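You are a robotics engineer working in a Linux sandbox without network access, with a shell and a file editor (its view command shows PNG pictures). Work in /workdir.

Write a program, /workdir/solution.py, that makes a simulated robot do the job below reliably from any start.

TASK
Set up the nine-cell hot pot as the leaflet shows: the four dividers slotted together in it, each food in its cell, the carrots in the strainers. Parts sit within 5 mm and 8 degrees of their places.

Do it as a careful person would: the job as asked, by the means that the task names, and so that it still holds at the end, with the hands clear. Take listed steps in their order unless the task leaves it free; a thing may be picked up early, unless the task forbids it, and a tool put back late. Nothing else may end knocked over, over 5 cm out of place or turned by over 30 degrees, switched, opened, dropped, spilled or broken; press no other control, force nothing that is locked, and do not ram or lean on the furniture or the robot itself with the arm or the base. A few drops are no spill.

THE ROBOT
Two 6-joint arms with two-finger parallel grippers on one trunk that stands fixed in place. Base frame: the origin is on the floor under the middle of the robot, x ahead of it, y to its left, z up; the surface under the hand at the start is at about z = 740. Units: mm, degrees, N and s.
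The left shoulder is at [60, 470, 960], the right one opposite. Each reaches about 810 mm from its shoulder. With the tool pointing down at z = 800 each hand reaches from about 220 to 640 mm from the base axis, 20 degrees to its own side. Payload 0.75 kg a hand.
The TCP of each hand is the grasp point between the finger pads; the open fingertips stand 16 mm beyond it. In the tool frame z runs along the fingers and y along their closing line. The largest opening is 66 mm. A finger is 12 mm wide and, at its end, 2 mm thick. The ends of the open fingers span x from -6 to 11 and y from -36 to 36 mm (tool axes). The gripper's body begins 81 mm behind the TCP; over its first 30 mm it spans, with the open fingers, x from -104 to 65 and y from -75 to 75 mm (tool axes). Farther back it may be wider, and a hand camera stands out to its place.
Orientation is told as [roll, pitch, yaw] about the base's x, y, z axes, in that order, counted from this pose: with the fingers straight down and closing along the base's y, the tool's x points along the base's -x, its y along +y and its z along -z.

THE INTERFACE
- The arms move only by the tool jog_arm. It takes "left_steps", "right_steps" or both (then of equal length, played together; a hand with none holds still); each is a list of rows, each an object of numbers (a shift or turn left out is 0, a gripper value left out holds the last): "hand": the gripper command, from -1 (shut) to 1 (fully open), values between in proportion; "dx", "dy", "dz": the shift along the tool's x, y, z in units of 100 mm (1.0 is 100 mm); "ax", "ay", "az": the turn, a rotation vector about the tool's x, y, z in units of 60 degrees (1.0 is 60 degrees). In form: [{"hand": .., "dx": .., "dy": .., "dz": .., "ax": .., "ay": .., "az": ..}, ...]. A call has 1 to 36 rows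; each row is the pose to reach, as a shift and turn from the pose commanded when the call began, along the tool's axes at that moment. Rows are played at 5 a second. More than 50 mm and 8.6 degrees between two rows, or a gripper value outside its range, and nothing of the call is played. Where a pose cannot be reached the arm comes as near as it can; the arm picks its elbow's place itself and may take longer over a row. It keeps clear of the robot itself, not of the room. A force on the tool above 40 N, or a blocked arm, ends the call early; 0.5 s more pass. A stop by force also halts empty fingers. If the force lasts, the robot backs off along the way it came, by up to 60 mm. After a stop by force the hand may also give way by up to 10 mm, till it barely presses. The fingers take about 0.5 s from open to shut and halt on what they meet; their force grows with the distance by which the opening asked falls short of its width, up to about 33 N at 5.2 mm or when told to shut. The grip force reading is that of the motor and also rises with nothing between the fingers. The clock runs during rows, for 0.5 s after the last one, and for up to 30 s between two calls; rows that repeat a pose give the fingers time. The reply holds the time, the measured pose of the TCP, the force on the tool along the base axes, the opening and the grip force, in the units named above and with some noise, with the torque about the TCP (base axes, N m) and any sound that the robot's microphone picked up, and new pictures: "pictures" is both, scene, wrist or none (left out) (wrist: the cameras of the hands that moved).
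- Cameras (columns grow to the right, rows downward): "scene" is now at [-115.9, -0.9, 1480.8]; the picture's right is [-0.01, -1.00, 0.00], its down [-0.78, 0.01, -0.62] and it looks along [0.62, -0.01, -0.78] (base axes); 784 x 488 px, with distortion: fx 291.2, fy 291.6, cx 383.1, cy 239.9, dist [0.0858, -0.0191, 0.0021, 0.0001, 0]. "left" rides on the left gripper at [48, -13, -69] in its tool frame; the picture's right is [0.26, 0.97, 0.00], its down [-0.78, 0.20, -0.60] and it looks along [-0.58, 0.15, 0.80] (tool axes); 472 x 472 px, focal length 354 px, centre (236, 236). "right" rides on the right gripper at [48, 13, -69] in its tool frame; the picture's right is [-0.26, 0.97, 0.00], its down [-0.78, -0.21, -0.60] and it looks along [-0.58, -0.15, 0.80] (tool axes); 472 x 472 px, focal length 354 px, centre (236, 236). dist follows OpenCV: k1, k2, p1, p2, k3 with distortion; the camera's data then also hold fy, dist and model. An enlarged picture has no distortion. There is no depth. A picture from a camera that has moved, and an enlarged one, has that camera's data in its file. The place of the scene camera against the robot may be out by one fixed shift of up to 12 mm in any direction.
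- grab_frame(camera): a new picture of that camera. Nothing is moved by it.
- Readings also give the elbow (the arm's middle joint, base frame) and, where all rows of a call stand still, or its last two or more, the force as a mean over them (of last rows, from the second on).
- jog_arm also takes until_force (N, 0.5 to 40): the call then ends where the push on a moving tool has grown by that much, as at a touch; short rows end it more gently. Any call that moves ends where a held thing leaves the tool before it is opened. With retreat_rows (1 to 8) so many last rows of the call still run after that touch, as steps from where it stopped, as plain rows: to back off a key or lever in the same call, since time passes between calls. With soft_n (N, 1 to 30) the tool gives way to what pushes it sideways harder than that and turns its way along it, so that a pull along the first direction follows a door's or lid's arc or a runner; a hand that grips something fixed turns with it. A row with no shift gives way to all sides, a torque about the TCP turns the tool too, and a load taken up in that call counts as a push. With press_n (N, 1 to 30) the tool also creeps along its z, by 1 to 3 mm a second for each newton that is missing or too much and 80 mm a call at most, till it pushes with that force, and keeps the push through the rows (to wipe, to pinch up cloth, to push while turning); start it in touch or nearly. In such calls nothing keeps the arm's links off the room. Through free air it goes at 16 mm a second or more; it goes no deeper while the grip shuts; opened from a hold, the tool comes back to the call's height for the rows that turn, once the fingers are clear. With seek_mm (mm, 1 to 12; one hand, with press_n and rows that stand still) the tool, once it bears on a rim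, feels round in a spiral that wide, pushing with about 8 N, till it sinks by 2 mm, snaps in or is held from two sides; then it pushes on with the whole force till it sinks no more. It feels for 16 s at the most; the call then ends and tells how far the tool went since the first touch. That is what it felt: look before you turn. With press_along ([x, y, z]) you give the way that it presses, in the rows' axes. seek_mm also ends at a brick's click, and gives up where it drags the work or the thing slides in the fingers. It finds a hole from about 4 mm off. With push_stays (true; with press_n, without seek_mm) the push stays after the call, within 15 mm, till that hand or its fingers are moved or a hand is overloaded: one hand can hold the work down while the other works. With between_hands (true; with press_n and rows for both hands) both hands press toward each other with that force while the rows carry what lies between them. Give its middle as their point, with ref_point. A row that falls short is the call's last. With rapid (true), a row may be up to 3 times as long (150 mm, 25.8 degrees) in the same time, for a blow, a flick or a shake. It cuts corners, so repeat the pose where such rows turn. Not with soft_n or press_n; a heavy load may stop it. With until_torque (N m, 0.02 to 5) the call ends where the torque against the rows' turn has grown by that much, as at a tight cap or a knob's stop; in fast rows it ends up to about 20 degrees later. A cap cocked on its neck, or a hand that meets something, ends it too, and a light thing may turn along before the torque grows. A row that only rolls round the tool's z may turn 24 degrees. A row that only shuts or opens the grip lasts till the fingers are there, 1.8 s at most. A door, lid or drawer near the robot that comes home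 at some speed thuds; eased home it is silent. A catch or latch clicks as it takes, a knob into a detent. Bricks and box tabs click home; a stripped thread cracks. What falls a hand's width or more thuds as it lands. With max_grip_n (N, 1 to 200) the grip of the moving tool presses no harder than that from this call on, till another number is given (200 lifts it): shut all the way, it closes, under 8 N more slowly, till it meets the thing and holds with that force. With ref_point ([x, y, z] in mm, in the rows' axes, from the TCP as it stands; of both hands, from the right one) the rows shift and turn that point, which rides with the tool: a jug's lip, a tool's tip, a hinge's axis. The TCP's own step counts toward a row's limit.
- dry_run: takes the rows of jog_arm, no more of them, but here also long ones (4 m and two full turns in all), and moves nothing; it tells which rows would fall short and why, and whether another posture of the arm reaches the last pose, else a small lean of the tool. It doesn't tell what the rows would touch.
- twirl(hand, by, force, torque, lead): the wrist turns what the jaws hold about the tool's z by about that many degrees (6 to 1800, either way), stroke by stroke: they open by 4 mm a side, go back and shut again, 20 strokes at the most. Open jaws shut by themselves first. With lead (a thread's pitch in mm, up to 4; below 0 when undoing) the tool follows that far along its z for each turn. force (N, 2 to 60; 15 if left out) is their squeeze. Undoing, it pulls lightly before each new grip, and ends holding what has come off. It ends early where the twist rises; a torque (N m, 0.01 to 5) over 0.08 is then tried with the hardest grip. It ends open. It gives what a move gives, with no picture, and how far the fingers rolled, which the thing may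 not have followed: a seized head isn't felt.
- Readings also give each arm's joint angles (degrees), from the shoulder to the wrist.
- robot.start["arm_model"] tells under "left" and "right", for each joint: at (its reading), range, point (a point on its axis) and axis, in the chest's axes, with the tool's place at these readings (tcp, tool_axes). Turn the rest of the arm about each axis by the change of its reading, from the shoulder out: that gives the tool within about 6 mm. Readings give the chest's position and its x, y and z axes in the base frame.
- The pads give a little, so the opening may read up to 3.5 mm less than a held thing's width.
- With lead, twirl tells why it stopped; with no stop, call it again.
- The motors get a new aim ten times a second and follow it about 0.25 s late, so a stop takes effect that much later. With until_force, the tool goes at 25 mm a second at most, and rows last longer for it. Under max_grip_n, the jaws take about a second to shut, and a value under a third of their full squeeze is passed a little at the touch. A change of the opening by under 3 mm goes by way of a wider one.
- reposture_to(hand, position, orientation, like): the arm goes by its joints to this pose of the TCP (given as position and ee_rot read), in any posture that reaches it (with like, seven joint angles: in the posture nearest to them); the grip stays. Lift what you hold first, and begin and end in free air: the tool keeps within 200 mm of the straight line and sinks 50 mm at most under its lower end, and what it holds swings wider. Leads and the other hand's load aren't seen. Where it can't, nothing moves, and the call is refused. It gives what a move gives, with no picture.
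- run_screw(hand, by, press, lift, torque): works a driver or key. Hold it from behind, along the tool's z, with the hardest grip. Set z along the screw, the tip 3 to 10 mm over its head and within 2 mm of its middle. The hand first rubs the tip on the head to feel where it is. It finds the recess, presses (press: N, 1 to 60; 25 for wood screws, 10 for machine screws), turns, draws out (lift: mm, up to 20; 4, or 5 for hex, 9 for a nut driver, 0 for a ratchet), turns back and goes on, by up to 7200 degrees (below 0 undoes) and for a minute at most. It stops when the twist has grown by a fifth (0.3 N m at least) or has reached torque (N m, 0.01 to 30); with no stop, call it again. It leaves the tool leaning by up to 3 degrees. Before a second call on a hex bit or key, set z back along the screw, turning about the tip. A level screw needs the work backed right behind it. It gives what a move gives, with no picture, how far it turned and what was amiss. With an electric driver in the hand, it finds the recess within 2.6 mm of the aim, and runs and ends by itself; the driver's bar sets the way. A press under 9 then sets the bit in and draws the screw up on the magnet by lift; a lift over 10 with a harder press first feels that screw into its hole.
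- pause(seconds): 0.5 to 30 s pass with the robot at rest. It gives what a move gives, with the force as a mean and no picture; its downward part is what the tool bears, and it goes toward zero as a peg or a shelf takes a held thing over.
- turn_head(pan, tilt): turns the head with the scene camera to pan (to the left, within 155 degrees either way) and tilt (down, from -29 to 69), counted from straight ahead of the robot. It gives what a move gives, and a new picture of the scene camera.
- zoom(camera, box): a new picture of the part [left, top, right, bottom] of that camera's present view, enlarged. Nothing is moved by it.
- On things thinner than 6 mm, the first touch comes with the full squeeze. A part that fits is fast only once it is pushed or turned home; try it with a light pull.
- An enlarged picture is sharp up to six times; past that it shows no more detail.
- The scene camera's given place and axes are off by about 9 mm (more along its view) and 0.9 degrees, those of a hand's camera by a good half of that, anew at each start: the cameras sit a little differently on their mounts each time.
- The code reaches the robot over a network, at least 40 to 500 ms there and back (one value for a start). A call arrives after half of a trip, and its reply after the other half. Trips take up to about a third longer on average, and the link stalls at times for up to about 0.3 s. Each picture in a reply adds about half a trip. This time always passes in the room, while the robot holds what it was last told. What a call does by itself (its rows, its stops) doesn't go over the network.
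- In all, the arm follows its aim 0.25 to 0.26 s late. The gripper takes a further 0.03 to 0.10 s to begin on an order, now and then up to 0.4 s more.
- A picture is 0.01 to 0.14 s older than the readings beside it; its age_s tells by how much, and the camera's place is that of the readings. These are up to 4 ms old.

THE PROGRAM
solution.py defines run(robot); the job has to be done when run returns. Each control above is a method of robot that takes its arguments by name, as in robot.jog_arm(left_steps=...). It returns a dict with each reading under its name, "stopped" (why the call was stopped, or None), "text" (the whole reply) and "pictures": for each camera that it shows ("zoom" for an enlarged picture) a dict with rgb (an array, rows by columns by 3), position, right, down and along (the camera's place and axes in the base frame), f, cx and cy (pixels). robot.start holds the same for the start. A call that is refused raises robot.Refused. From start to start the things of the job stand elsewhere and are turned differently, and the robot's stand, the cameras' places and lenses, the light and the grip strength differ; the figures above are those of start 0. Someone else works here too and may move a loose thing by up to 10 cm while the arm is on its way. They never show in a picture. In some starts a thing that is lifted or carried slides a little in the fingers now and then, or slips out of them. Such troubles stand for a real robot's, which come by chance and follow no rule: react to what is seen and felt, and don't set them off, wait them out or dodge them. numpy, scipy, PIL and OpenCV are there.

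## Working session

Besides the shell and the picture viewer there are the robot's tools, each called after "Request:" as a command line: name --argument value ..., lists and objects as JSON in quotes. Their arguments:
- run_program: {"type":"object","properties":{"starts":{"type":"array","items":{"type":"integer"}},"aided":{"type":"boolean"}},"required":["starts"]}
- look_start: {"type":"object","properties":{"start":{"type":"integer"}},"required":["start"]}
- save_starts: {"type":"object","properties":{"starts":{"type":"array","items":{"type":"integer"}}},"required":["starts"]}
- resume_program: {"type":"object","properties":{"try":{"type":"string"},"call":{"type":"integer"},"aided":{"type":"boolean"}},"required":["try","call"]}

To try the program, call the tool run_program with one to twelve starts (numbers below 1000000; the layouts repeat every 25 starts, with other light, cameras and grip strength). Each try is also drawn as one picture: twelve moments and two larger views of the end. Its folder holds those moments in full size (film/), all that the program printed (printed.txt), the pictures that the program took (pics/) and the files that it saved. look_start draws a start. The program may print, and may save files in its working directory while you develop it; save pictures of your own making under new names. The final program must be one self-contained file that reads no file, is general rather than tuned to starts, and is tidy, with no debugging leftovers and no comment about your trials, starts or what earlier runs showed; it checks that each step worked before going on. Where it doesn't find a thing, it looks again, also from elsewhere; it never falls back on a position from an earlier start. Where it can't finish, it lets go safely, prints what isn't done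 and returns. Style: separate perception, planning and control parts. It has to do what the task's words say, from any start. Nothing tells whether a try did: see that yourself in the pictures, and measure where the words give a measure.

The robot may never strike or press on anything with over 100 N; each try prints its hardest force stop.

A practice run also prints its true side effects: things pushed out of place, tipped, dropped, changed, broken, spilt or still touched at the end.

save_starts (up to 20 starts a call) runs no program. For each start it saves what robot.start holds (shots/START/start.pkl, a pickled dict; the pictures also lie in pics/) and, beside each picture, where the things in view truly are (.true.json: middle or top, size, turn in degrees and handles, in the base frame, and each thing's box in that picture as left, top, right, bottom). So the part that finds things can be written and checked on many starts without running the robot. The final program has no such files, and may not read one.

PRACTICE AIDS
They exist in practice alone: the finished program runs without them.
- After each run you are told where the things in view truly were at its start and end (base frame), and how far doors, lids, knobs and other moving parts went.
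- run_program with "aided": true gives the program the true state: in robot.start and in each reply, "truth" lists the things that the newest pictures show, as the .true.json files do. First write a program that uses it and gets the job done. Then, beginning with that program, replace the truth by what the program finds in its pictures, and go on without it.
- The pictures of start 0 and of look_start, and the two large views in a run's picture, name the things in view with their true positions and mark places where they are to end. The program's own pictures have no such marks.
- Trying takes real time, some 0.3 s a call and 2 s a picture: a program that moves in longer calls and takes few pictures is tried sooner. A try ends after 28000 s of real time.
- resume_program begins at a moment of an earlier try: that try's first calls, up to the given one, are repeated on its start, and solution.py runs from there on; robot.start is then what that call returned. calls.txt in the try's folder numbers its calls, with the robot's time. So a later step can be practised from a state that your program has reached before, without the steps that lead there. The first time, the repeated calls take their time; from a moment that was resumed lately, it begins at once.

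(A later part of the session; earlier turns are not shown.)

View /workdir/pics/a.png

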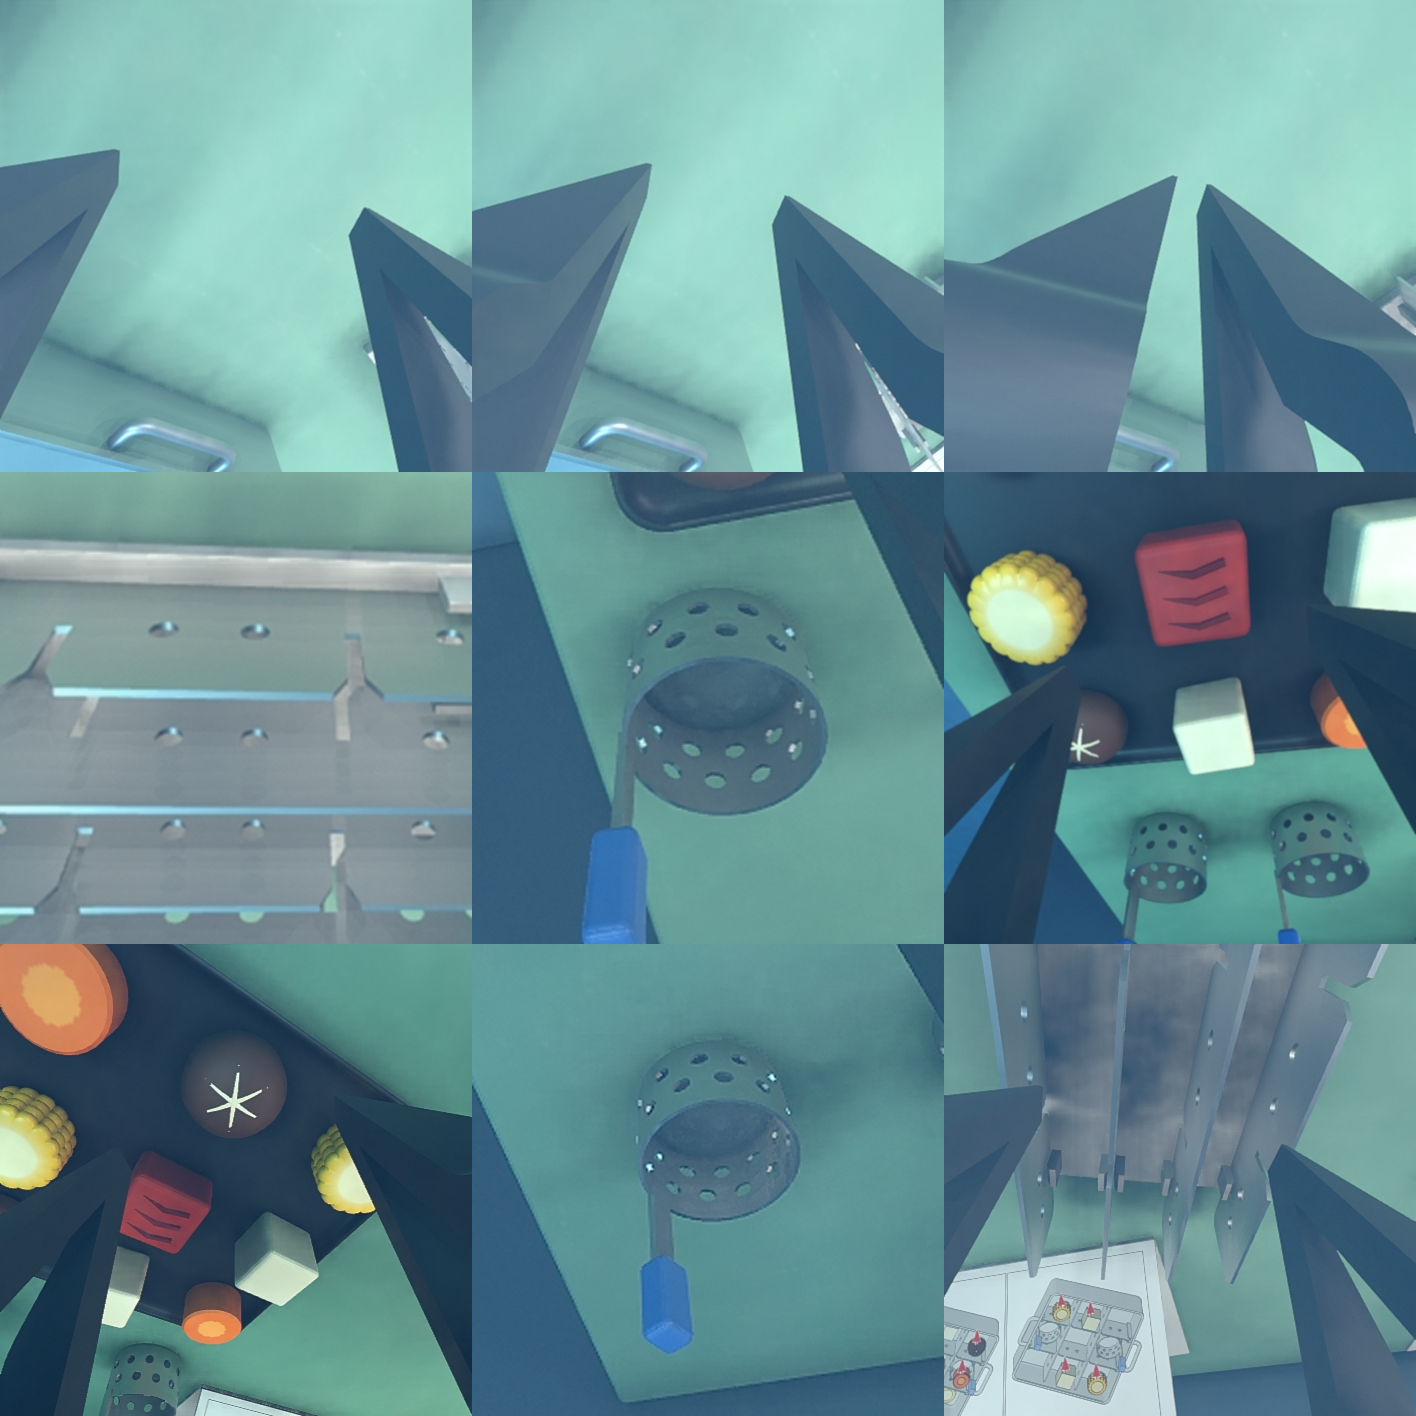

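```bash
cd /workdir && ls -la . src dev runs && wc -l src/*.py dev/*.py
```

```text
.:
total 56
drwxr-xr-x  8 agent agent  4096 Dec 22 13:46 .
drwxr-xr-x 22 root  root   4096 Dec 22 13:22 ..
drwxr-xr-x  2 agent agent  4096 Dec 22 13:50 dev
drwxr-xr-x  2 agent agent  4096 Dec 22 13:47 pics
drwxr-xr-x 13 agent agent  4096 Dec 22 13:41 runs
drwxr-xr-x 27 agent agent  4096 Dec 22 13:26 shots
-rw-r--r--  1 agent agent 17099 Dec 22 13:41 solution.py
drwxr-xr-x  2 agent agent  4096 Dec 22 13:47 src
drwxr-xr-x  3 agent agent  4096 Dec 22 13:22 start0

dev:
total 72
drwxr-xr-x 2 agent agent  4096 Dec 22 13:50 .
drwxr-xr-x 8 agent agent  4096 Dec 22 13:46 ..
-rw-r--r-- 1 agent agent   398 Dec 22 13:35 anj.py
-rw-r--r-- 1 agent agent  2005 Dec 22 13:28 base0.py
-rw-r--r-- 1 agent agent  1100 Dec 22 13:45 dl.py
-rw-r--r-- 1 agent agent  1941 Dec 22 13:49 geo.py
-rw-r--r-- 1 agent agent  1314 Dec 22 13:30 kin0.py
-rw-r--r-- 1 agent agent  1052 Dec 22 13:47 lib.py
-rw-r--r-- 1 agent agent   610 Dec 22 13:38 log.py
-rw-r--r-- 1 agent agent   575 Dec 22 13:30 mont.py
-rw-r--r-- 1 agent agent  5716 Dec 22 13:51 potG.pkl
-rw-r--r-- 1 agent agent  2572 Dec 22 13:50 potfit.py
-rw-r--r-- 1 agent agent 12506 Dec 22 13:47 potfits.pkl
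-rw-r--r-- 1 agent agent   794 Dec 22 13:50 potgeo.py

runs:
total 52
drwxr-xr-x 13 agent agent 4096 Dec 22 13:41 .
drwxr-xr-x  8 agent agent 4096 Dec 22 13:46 ..
drwxr-xr-x  3 agent agent 4096 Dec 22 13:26 003_start1
drwxr-xr-x  4 agent agent 4096 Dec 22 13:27 004_start0
drwxr-xr-x  4 agent agent 4096 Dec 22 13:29 005_start0
drwxr-xr-x  4 agent agent 4096 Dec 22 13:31 006_start0
drwxr-xr-x  4 agent agent 4096 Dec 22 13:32 007_start0
drwxr-xr-x  4 agent agent 4096 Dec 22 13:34 008_start1
drwxr-xr-x  4 agent agent 4096 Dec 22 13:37 009_start1
drwxr-xr-x  4 agent agent 4096 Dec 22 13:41 010_start0
drwxr-xr-x  4 agent agent 4096 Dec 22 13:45 011_start0
drwxr-xr-x  4 agent agent 4096 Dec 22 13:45 011_start16
drwxr-xr-x  4 agent agent 4096 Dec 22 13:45 011_start5

src:
total 40
drwxr-xr-x 2 agent agent  4096 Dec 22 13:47 .
drwxr-xr-x 8 agent agent  4096 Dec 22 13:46 ..
-rw-r--r-- 1 agent agent  5536 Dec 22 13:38 a_geometry.py
-rw-r--r-- 1 agent agent  3179 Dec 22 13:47 c_shapes.py
-rw-r--r-- 1 agent agent 11009 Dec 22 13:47 e_fit.py
-rw-r--r-- 1 agent agent  7424 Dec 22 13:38 m_control.py
  163 src/a_geometry.py
   69 src/c_shapes.py
  213 src/e_fit.py
  158 src/m_control.py
    6 dev/anj.py
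   38 dev/base0.py
   17 dev/dl.py
   30 dev/geo.py
   25 dev/kin0.py
   18 dev/lib.py
   14 dev/log.py
   13 dev/mont.py
   43 dev/potfit.py
   14 dev/potgeo.py
  821 total
```

```bash
cd /workdir && cat src/a_geometry.py src/c_shapes.py
```

```text
"""Sets up the nine-cell hot pot.

The arms cannot work upright where the pot stands, so the pot is drawn near, filled in the
leaflet's order (dividers, strainers, tofu and corn, the other foods) and slid back.
Lengths are in mm; poses are 4 x 4 matrices in the base frame.
"""
import itertools

import cv2
import numpy as np
from scipy import ndimage
from scipy.spatial.transform import Rotation

# ======================================================================================
# Geometry
# ======================================================================================

DEG = np.pi / 180
X, Y, Z = np.eye(3)
TOOL_DOWN = np.diag([-1.0, 1.0, -1.0])


def unit(v):
    v = np.asarray(v, float)
    return v / np.maximum(np.linalg.norm(v, axis=-1, keepdims=True), 1e-12)


def wrap(angle, period=2 * np.pi):
    return (angle + period / 2) % period - period / 2


def turn(vector):
    """Rotation matrix of a rotation vector."""
    return cv2.Rodrigues(np.asarray(vector, float))[0]


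def turn_vector(matrix):
    return Rotation.from_matrix(matrix[:3, :3]).as_rotvec()


def swing(a, b):
    """The shortest rotation that takes direction a to direction b."""
    axis = np.cross(a, b)
    return turn(unit(axis) * np.arctan2(np.linalg.norm(axis), np.dot(a, b)))


def pose(position=(0, 0, 0), rotation=np.eye(3)):
    result = np.eye(4)
    result[:3, :3], result[:3, 3] = rotation, position
    return result


def flat_pose(x, y, z, yaw=0.0):
    return pose((x, y, z), turn(Z * yaw))


def inverse(p):
    return pose(-p[:3, :3].T @ p[:3, 3], p[:3, :3].T)


def carry(p, points):
    """Points of a frame, told in the frame that its pose p is given in."""
    return np.asarray(points, float) @ p[:3, :3].T + p[:3, 3]


def shifted(p, shift):
    return pose(p[:3, 3] + shift, p[:3, :3])


def at_height(p, z):
    return shifted(p, Z * (z - p[2, 3]))


def nudged(p, twist):
    """The pose shifted (first three numbers) and turned (last three) along its own axes."""
    return p @ pose(twist[:3], turn(twist[3:]))


def twist_between(a, b):
    step = inverse(a) @ b
    return np.r_[step[:3, 3], turn_vector(step)]


def gap(a, b):
    """Distance and angle between two poses."""
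    twist = twist_between(a, b)
    return np.linalg.norm(twist[:3]), np.linalg.norm(twist[3:])


def yaw_of(p):
    return np.arctan2(p[1, 0], p[0, 0])


def tilt_of(p):
    return np.arccos(np.clip(p[2, 2], -1, 1))


def tool_pose(position, yaw, along=-Z):
    """A hand turned by yaw about the vertical, then leaned so that its fingers point along."""
    return pose(position, swing(-Z, unit(along)) @ turn(Z * yaw) @ TOOL_DOWN)


def tool_yaw(p):
    return yaw_of(swing(p[:3, 2], -Z) @ p[:3, :3] @ TOOL_DOWN)


class Chain:
    """Kinematics of one arm: waist, shoulder, elbow and a roll-pitch-roll wrist."""

    WRIST_TO_TOOL = np.array([[0.0, 0, 1], [0, 1, 0], [-1, 0, 0]])
    MASSES = (0.8, 0.7, 0.7)

    def __init__(self, model, chest):
        points = np.array(model["point"]) + chest
        self.shoulder = points[1]
        self.upper = np.linalg.norm(points[3] - points[1])
        self.fore = np.linalg.norm(points[5] - points[3])
        self.hand = np.linalg.norm(np.array(model["tcp"]) + chest - points[5])

    def frames(self, q):
        """The tool's pose, and a point on each joint's axis with that axis."""
        rotation, place, points, axes = np.eye(3), self.shoulder, [], []
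        for axis, angle, length in zip((Z, Y, Y, X, Y, X), q, (0, self.upper, self.fore, 0, 0, self.hand)):
            points.append(place)
            axes.append(rotation @ axis)
            rotation = rotation @ turn(axis * angle)
            place = place + rotation[:, 0] * length
        return pose(place, rotation @ self.WRIST_TO_TOOL), np.array(points), np.array(axes)

    def tool(self, q):
        return self.frames(q)[0]

    def to_wrist(self, tool):
        return tool[:3, 3] - tool[:3, 2] * self.hand - self.shoulder

    def joints(self, tool):
        wrist = self.to_wrist(tool)
        span = min(np.linalg.norm(wrist), self.upper + self.fore - 0.5)
        elbow = np.arccos(np.clip((span**2 - self.upper**2 - self.fore**2) / (2 * self.upper * self.fore), -1, 1))
        waist = np.arctan2(wrist[1], wrist[0])
        shoulder = -np.arctan2(wrist[2], np.hypot(*wrist[:2]))
        shoulder -= np.arctan2(self.fore * np.sin(elbow), self.upper + self.fore * np.cos(elbow))
        m = (turn(Z * waist) @ turn(Y * (shoulder + elbow))).T @ tool[:3, :3] @ self.WRIST_TO_TOOL.T
        return np.array([waist, shoulder, elbow, np.arctan2(m[1, 0], -m[2, 0]),
                         np.arccos(np.clip(m[0, 0], -1, 1)), np.arctan2(m[0, 1], m[0, 2])])

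    def slack(self, tool):
        """How much farther the arm could stretch."""
        return self.upper + self.fore - np.linalg.norm(self.to_wrist(tool))

    def reaches(self, tool, slack=12.0):
        q = self.joints(tool) / DEG
        return self.slack(tool) > slack and q[2] < 150 and abs(q[3]) < 100 and 12 < q[4] < 119 and abs(q[5]) < 166

    def loads(self, q):
        """Rough torque of the arm's own weight about each joint (N m)."""
        tool, points, axes = self.frames(q)
        lumps = (points[2], points[3], (points[3] + tool[:3, 3]) / 2 - 15 * tool[:3, 0])
        torques = np.zeros(6)
        for lump, mass, joints in zip(lumps, self.MASSES, (2, 3, 6)):
            moment = np.cross(lump - points[:joints], -Z * mass * 9.81e-3)
            torques[:joints] += np.sum(moment * axes[:joints], axis=1)
        return torques


class Shape:
    """What a camera can see of a part: straight edge pieces, and boxes that hide what is behind."""

    def __init__(self):
        self.ends = np.zeros((0, 2, 3))
        self.faces = np.zeros((0, 2, 3))
        self.radius = np.zeros(0)
        self.weight = np.zeros(0)
        self.boxes = []

    def line(self, points, piece=15.0, weight=1.0, faces=((0, 0, 0), (0, 0, 0)), radius=0.0):
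        """An edge; it shows if one of its faces is turned to the camera. A radius makes it a rod."""
        points = np.array(points, float)
            cuts = np.linspace(a, b, max(1, round(np.linalg.norm(b - a) / piece)) + 1)
            count = len(cuts) - 1
            for side in (radius, -radius) if radius else (0.0,):
                self.ends = np.concatenate([self.ends, np.stack([cuts[:-1], cuts[1:]], axis=1)])
                self.faces = np.concatenate([self.faces, np.tile(faces, (count, 1, 1))])
                self.radius = np.r_[self.radius, [side] * count]
                self.weight = np.r_[self.weight, [weight] * count]

    def ring(self, radius, z, count=20, weight=1.0, outside_only=False):
        points = circle(radius / np.cos(np.pi / count) ** (2 / 3), z, count)
        for a, b in zip(points, np.roll(points, -1, axis=0)):
            out = unit((a + b) * (1, 1, 0)) * outside_only
            self.line([a, b], 100, weight, (out, out))

    def box(self, a, b):
        self.boxes.append((pose((np.array(a) + b) / 2), np.abs(np.array(b) - a) / 2))

    @staticmethod
    def joined(placed):
        """One shape made of (shape, pose) pairs."""
        whole = Shape()
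        for shape, place in placed:
            whole.ends = np.concatenate([whole.ends, carry(place, shape.ends)])
            whole.faces = np.concatenate([whole.faces, shape.faces @ place[:3, :3].T])
            whole.radius = np.r_[whole.radius, shape.radius]
            whole.weight = np.r_[whole.weight, shape.weight]
            whole.boxes += shape.boxes_at(place)
        return whole

    def boxes_at(self, place):
        return [(place @ centre, half) for centre, half in self.boxes]

    def seen_from(self, eye):
        """Ends and weights of the pieces that face an eye given in the part's frame."""
        middle = self.ends.mean(axis=1)
        sight = unit(eye - middle)
        facing = np.einsum("nij,nj->ni", self.faces, sight).max(axis=1) >= 0
        aside = unit(np.cross(self.ends[:, 1] - self.ends[:, 0], sight)) * self.radius[:, None]
        return (self.ends + aside[:, None])[facing], self.weight[facing]


def circle(radius, z, count):
    angles = np.arange(count) * 2 * np.pi / count
    return np.stack([radius * np.cos(angles), radius * np.sin(angles), np.full(count, z)], axis=1)


def rounded_square(half, corner, z, steps=3):
    points = []
    for quarter in range(4):
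        angles = (quarter + np.linspace(0, 1, steps + 1)) * np.pi / 2
        centre = np.sign([np.cos(angles.mean()), np.sin(angles.mean())]) * (half - corner)
        points += [(centre[0] + corner * np.cos(a), centre[1] + corner * np.sin(a), z) for a in angles]
    return np.array(points + points[:1])
```

```bash
cd /workdir && cat src/e_fit.py src/m_control.py
```

```text
# ======================================================================================
# Perception: fitting shapes to pictures
# ======================================================================================


def hidden(points, eye, boxes):
    """Which points lie behind one of the (pose, half sizes) boxes, seen from the eye."""
    result = np.zeros(points.shape[:-1], bool)
    for place, half in boxes:
        to_box = inverse(place)
        start = carry(to_box, points)
        ray = carry(to_box, eye) - start
        length = np.linalg.norm(ray, axis=-1)
        ray = ray / length[..., None] + 1e-9
        near, far = (-half - start) / ray, (half - start) / ray
        enter = np.maximum(np.minimum(near, far).max(axis=-1), 0.0)
        leave = np.minimum(np.maximum(near, far).min(axis=-1), length)
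        result |= leave > enter + 0.5
    return result


class View:
    """A picture, the pose of its camera (right, down, along) and the pixels that the robot hides."""

    CHANNELS = np.array([[0.33, 0.34, 0.33], [1.0, -1.0, 0.0], [0.0, 1.0, -1.0]], np.float32)

    def __init__(self, picture):
        self.rgb = np.ascontiguousarray(picture["rgb"], np.uint8)
        self.channels = cv2.GaussianBlur(self.rgb.astype(np.float32) @ self.CHANNELS.T, (0, 0), 0.6)
        axes = np.stack([picture["right"], picture["down"], picture["along"]], axis=1)
        self.told = pose(picture["position"], Rotation.from_matrix(axes).as_matrix())
        self.pose = self.told
        self.focal, self.centre = picture["f"], np.array([picture["cx"], picture["cy"]]) - 0.5
        self.size = np.array(self.rgb.shape[1::-1])
        self.blocked = np.zeros(self.rgb.shape[:2], np.uint8)

    @property
    def eye(self):
        return self.pose[:3, 3]

    def depth(self, points):
        return (points - self.eye) @ self.pose[:3, 2]

    def project(self, points):
        local = (points - self.eye) @ self.pose[:3, :3]
        return self.centre + self.focal * local[..., :2] / np.maximum(local[..., 2:], 3.0)

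    def on_level(self, pixels, z):
        """Where the rays through the pixels meet the height z."""
        flat = (np.asarray(pixels, float) - self.centre) / self.focal
        rays = flat @ self.pose[:3, :2].T + self.pose[:3, 2]
        return self.eye + rays * (z - self.eye[2]) / np.minimum(rays[..., 2:], -1e-3)

    def outline(self, points):
        return cv2.convexHull(np.clip(np.round(self.project(points)), -9000, 9000).astype(np.int32))

    def block(self, points, margin):
        hull = self.outline(points)
        cv2.fillConvexPoly(self.blocked, hull, 1)
        cv2.polylines(self.blocked, [hull], True, 1, max(1, int(2 * margin)))

    def shows(self, pixels):
        inside = np.all((pixels > 2) & (pixels < self.size - 3), axis=-1)
        index = np.clip(np.round(pixels), 0, self.size - 1).astype(int)
        return inside & (self.blocked[index[..., 1], index[..., 0]] == 0)

    def sample(self, pixels, image=None):
        """The channels (or another image of this view) at pixels of any array shape."""
        image = self.channels if image is None else image
        grid = np.asarray(pixels, np.float32).reshape(len(pixels), -1, 2)
        values = cv2.remap(image, grid, None, cv2.INTER_LINEAR, borderMode=cv2.BORDER_REPLICATE)
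        return values.reshape(pixels.shape[:-1] + image.shape[2:])


class Probe:
    """The picture's edges found across each visible piece of a shape at a guessed pose."""

    CANDIDATES = 10
    HALF_CONTRAST = 2.5
    STEP = 0.5

    def __init__(self, view, shape, place, spread, boxes):
        self.view = view
        ends, weight = shape.seen_from(carry(inverse(place), view.eye))
        world = carry(place, ends)
        along = np.linspace(0.1, 0.9, 7)[:, None]
        points = world[:, :1] + along * (world[:, 1:] - world[:, :1])
        pixels = view.project(points)
        length = np.linalg.norm(pixels[:, -1] - pixels[:, 0], axis=1)
        keep = view.shows(pixels).all(axis=1) & (view.depth(points).min(axis=1) > 20) & (length > 1.5)
        keep[keep] = ~hidden(points[keep, ::3], view.eye, list(boxes) + shape.boxes_at(place)).any(axis=1)
        self.ends, pixels = ends[keep], pixels[keep]
        self.weight = weight[keep] * np.clip(length[keep] / 8, 0.3, 1)
        self.middle = view.project(world[keep].mean(axis=1))
        tangent = unit(pixels[:, -1] - pixels[:, 0])
        self.normal = np.stack([-tangent[:, 1], tangent[:, 0]], axis=1)
        self.blur = np.hypot(0.7, 0.3 * view.focal / view.depth(points[keep, 3]))
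        self.slope = (self.offsets(np.array([nudged(place, 1e-3 * column) for column in spread.T])) / 1e-3).T
        self.reach = np.minimum(3 * np.linalg.norm(self.slope, axis=1) + 3 * self.blur + 1, 130)
        if len(self.ends):
            self.search(pixels)

    def search(self, pixels):
        count = max(int(self.reach.max() / self.STEP) + 3, self.CANDIDATES)
        steps = np.arange(-count, count + 1) * self.STEP
        across = pixels[:, None] + steps[None, :, None, None] * self.normal[:, None, None]
        profile = self.view.sample(across).mean(axis=2)
        rise = np.linalg.norm(np.gradient(profile, self.STEP, axis=1), axis=2)
        before, after = np.roll(rise, 1, axis=1), np.roll(rise, -1, axis=1)
        valid = (rise > before) & (rise >= after) & self.view.shows(across[:, :, 3])
        valid &= np.abs(steps) <= self.reach[:, None]
        crest = np.maximum(rise - 0.7 * ndimage.grey_opening(rise, size=(1, 13)) - 0.4, 0)
        strength = valid * crest / (crest + self.HALF_CONTRAST)
        nearness = 1 - 0.3 * (steps / self.reach[:, None]) ** 2
        best = np.argsort(-strength * nearness, axis=1)[:, :self.CANDIDATES]
        exact = steps + self.STEP * 0.5 * (before - after) / np.minimum(before - 2 * rise + after, -1e-6)
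        self.found = np.take_along_axis(np.where(valid, exact, 0), best, axis=1).astype(np.float32)
        self.strength = np.take_along_axis(strength, best, axis=1).astype(np.float32)

    def offsets(self, places):
        """How far across its search line each piece lies, for each of many poses."""
        world = self.ends.reshape(-1, 3) @ places[:, :3, :3].transpose(0, 2, 1) + places[:, None, :3, 3]
        pixels = self.view.project(world).reshape(len(places), -1, 2, 2)
        start, run = pixels[:, :, 0] - self.middle, pixels[:, :, 1] - pixels[:, :, 0]
        crossing = self.normal[:, 0] * run[..., 1] - self.normal[:, 1] * run[..., 0]
        return (start[..., 0] * run[..., 1] - start[..., 1] * run[..., 0]) / np.minimum(crossing, -0.3)

    def match(self, places, slack):
        """For each pose and piece: the way to the best edge, its support and the tolerance used."""
        tolerance = np.hypot(self.blur, slack * self.reach).astype(np.float32)
        misses = self.found - self.offsets(places).astype(np.float32)[..., None]
        support = self.strength / (1 + 0.25 * (misses / tolerance[:, None]) ** 2) ** 2
        best = support.argmax(axis=2)[..., None]
        return (np.take_along_axis(misses, best, axis=2)[..., 0],
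                np.take_along_axis(support, best, axis=2)[..., 0] * self.weight, tolerance)


class Fit:
    """A fitted pose; information is about twists along its own axes, from the pictures alone."""

    def __init__(self, place, support=0.0, amount=0.0, information=np.zeros((6, 6)), state=np.zeros(1)):
        self.pose, self.support, self.amount = place, support, amount
        self.information, self.state = information, state
        self.quality = support / max(amount, 1e-6)
        self.score = support - 0.25 * amount - 0.2 * state @ state

    def good(self, quality=0.42, support=6.0):
        return self.quality > quality and self.support > support


def spread_of(shift, degrees):
    """Standard deviations of a twist as the columns of a matrix; a zero holds that direction."""
    sizes = np.r_[np.broadcast_to(shift, 3), np.broadcast_to(degrees, 3) * DEG]
    return np.diag(sizes)[:, sizes > 0]


class Fitter:
    """Finds the pose near a guess at which a shape's edges lie on edges of the views."""

    def __init__(self, views, shape, guess, spread, boxes=()):
        self.views, self.shape, self.guess, self.spread, self.boxes = views, shape, guess, spread, boxes
        self.random = np.random.default_rng(0)

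    def poses(self, states):
        twists = states @ self.spread.T
        steps = np.tile(np.eye(4), (len(states), 1, 1))
        steps[:, :3, :3], steps[:, :3, 3] = Rotation.from_rotvec(twists[:, 3:]).as_matrix(), twists[:, :3]
        return self.guess @ steps

    def descend(self, state, scale, count, slacks):
        """Lets many starts around a state slide onto the nearest edges; best first."""
        place = self.poses(state[None])[0]
        probes = [Probe(view, self.shape, place, self.spread * scale, self.boxes) for view in self.views]
        probes = [probe for probe in probes if len(probe.ends)]
        if not probes:
            return [Fit(place, state=state)]
        slope = np.concatenate([probe.slope for probe in probes]) / scale
        states = state + scale * self.random.normal(size=(count, len(state))) * np.linspace(0, 1.4, count)[:, None] ** 0.5
        for slack in slacks:
            places = self.poses(states)
            matches = [probe.match(places, slack) for probe in probes]
            miss, support, tolerance = (np.concatenate(part, axis=-1) for part in zip(*matches))
            weighted = (support / tolerance**2)[:, None] * slope.T
            stiffness = weighted @ slope
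            pull = weighted @ miss[..., None] - states[..., None]
            states = states + np.linalg.solve(stiffness + np.eye(len(state)), pull)[..., 0]
        amount = sum(probe.weight.sum() for probe in probes)
        unmix, total, places = np.linalg.pinv(self.spread), support.sum(axis=1), self.poses(states)
        fits = []
        for k in np.argsort(0.2 * np.sum(states**2, axis=1) - total):
            if all(np.abs(slope @ (states[k] - fit.state)).max() > 2.5 for fit in fits):
                fits.append(Fit(places[k], total[k], amount, unmix.T @ stiffness[k] @ unmix, states[k]))
            if len(fits) == 4:
                break
        return fits

    def polish(self, state):
        return self.descend(state, 0.01, 1, (0.2, 0, 0, 0))[0]

    def best(self, effort=1):
        state = np.zeros(self.spread.shape[1])
        slacks = (0.15, 0.15, 0.1, 0.07, 0.05, 0.03, 0.02, 0.01)
        fits = self.descend(state, 1.0, 40 * effort, slacks)
        for scale, kept in ((0.6, 4), (0.35, 3), (0.12, 2))[0 if effort > 1 else 1:]:
            found = [fit for start in fits[:kept] for fit in self.descend(start.state, scale, 12 * effort, slacks)[:2]]
            fits = sorted((self.polish(fit.state) for fit in found), key=lambda fit: -fit.score)
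        return self.polish(fits[0].state)


def fit_shape(views, shape, guess, spread, boxes=(), effort=1):
    return Fitter(views, shape, guess, spread, boxes).best(effort)


# ======================================================================================
# Control: moving soft arms with friction
# ======================================================================================

MAX_OPENING = 66.0
MAX_ROWS = 36


class Trouble(Exception):
    """A step did not work out."""


class Link:
    """The robot's controls, with the newest readings kept."""

    def __init__(self, robot):
        self.robot = robot
        self.readings = dict(robot.start)

    def call(self, name, **arguments):
        try:
            reply = getattr(self.robot, name)(**arguments)
        except self.robot.Refused as refusal:
            raise Trouble(f"{name} was refused: {refusal}") from refusal
        self.readings.update(reply)
        return reply


class Friction:
    """Learns how far each joint's command has to lead it: sag plus a band against the motion."""

    PRIOR = np.array([[0, 0, .27, 0], [0, -.14, .25, .05], [0, -.15, .2, .05],
                      [0, 0, .15, 0], [0, 0, .1, 0], [0, 0, .25, 0]]) * DEG
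    SPREAD = np.array([[.03, 0, .1, 0], [.15, .05, .15, .02], [.1, .06, .1, .02],
                       [.03, .3, .05, .1], [.03, .3, .05, .1], [.03, .3, .08, 0]]) * DEG
    NOISE = 0.2 * DEG

    def __init__(self):
        self.weights = self.PRIOR.copy()
        self.covariance = np.array([np.diag(s**2) for s in self.SPREAD])

    @staticmethod
    def features(loads, way):
        return np.stack([np.ones(6), loads, way, way * np.abs(loads)], axis=1)

    def lead(self, loads, way):
        return np.sum(self.weights * self.features(loads, way), axis=1)

    def learn(self, loads, way, lead, joints):
        features = self.features(loads, way)
        for j in np.flatnonzero(joints):
            spread = self.covariance[j] @ features[j]
            variance = features[j] @ spread + self.NOISE**2
            surprise = np.clip(lead[j] - self.weights[j] @ features[j], -2.5 * variance**0.5, 2.5 * variance**0.5)
            self.weights[j] += spread * surprise / variance
            self.covariance[j] -= np.outer(spread, spread) / variance


class Drive:
    """Moves one arm so that its readings follow a path."""

    def __init__(self, link, side):
        self.link, self.side = link, side
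        self.chain = Chain(link.readings["arm_model"][side], np.round(link.readings["chest position"]))
        self.friction = Friction()
        self.command = self.reading
        self.command_known = False
        self.way = np.zeros(6)

    @property
    def reading(self):
        angles = self.link.readings[self.side + "_ee_rot"]
        rotation = Rotation.from_euler("xyz", angles, degrees=True).as_matrix() @ TOOL_DOWN
        return pose(self.link.readings[self.side + "_position"], rotation)

    @property
    def opening(self):
        return self.link.readings[self.side + "_gripper_width"]

    def anchor(self):
        """Gives the arm an absolute command where it stands, since rows count from the command."""
        q = self.chain.joints(self.reading)
        command = self.chain.tool(q + self.friction.lead(self.chain.loads(q), np.zeros(6)))
        angles = Rotation.from_matrix(command[:3, :3] @ TOOL_DOWN).as_euler("xyz", degrees=True)
        self.link.call("reposture_to", hand=self.side, position=command[:3, 3].tolist(),
                       orientation=angles.tolist(), like=list(self.link.readings[self.side + "_joint angles"]))
        self.command, self.command_known, self.way = command, True, np.zeros(6)

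    def play(self, commands, openings=None, **options):
        for first in range(0, len(commands), MAX_ROWS):
            rows = []
            for k, command in enumerate(commands[first:first + MAX_ROWS], first):
                twist = twist_between(self.command, command) / np.repeat([100, 60 * DEG], 3)
                rows.append(dict(zip(("dx", "dy", "dz", "ax", "ay", "az"), twist.tolist())))
                if openings is not None:
                    rows[-1]["hand"] = float(np.clip(2 * openings[k] / MAX_OPENING - 1, -1, 1))
            reply = self.link.call("jog_arm", **{self.side + "_steps": rows}, **options)
            self.command = command
            if reply["stopped"] or "out of reach" in reply["text"]:
                self.command, self.command_known = self.reading, False
                raise Trouble(f"the {self.side} arm stopped: {reply['stopped'] or 'out of reach'}")

    def set_fingers(self, openings, **options):
        self.play([self.command] * len(openings), openings, **options)

    def between(self, a, b, share):
        """A pose on the way from a to b; the wrist turns the way that keeps it within its range."""
        headings = [np.arctan2(*self.chain.to_wrist(p)[1::-1]) for p in (a, b)]
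        yaws = [heading + wrap(tool_yaw(p) - heading) for p, heading in zip((a, b), headings)]
        blend = a + (b - a) * share
        return tool_pose(blend[:3, 3], yaws[0] + (yaws[1] - yaws[0]) * share, blend[:3, 2])

    def path(self, stations, speed):
        """Poses for the rows through the stations, easing in and out; speed is in mm a row."""
        stations = [self.reading] + list(stations)
        lengths = []
        for a, b in zip(stations, stations[1:]):
            angle = 2 * gap(a, self.between(a, b, 0.5))[1] / DEG
            lengths.append(max(gap(a, b)[0] / speed, angle / min(6.0, speed / 3), 1e-3))
        marks = np.r_[0, np.cumsum(lengths)]
        count = int(np.ceil(marks[-1])) + 3
        pace = np.minimum(1, np.minimum(np.arange(1, count + 1) / 3, np.arange(count, 0, -1) / 4))
        poses = []
        for mark in np.cumsum(pace) / pace.sum() * marks[-1]:
            k = min(np.searchsorted(marks, mark) - 1, len(lengths) - 1)
            poses.append(self.between(stations[k], stations[k + 1], (mark - marks[k]) / lengths[k]))
        return poses

    def move(self, stations, speed=25.0, opening=None, free=True):
        """Leads each joint by its sag and friction, so that the readings pass through the stations."""
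        track = np.array([self.chain.joints(p) for p in [self.reading] + self.path(stations, speed)])
        lead = self.chain.joints(self.command) - track[0]
        way, run = self.way.copy(), np.zeros(6)
        extra = lead - self.friction.lead(self.chain.loads(track[0]), way)
        commands = []
        for k, q in enumerate(track):
            ahead = track[min(k + 3, len(track) - 1)] - q
            flips = (np.abs(ahead) > 0.05 * DEG) & (np.sign(ahead) != way)
            way[flips], run[flips] = np.sign(ahead[flips]), 0
            step = np.abs(q - track[max(k - 1, 0)])
            run += step
            if self.command_known:
                extra = np.where(flips, 0, extra * np.exp(-step / (1.5 * DEG)))
            commands.append(self.chain.tool(q + extra + self.friction.lead(self.chain.loads(q), way)))
        self.way = way
        self.play(commands, None if opening is None else [opening] * len(commands))
        if free and self.command_known:
            q = self.chain.joints(self.reading)
            self.friction.learn(self.chain.loads(q), way, self.chain.joints(self.command) - q, run > 1.2 * DEG)

    def settle(self, goal, distance=0.9, angle=0.6 * DEG, tries=5):
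        for _ in range(tries):
            off, turned = gap(self.reading, goal)
            if off < distance and turned < angle:
                return
            self.move([goal], speed=3.0)
```

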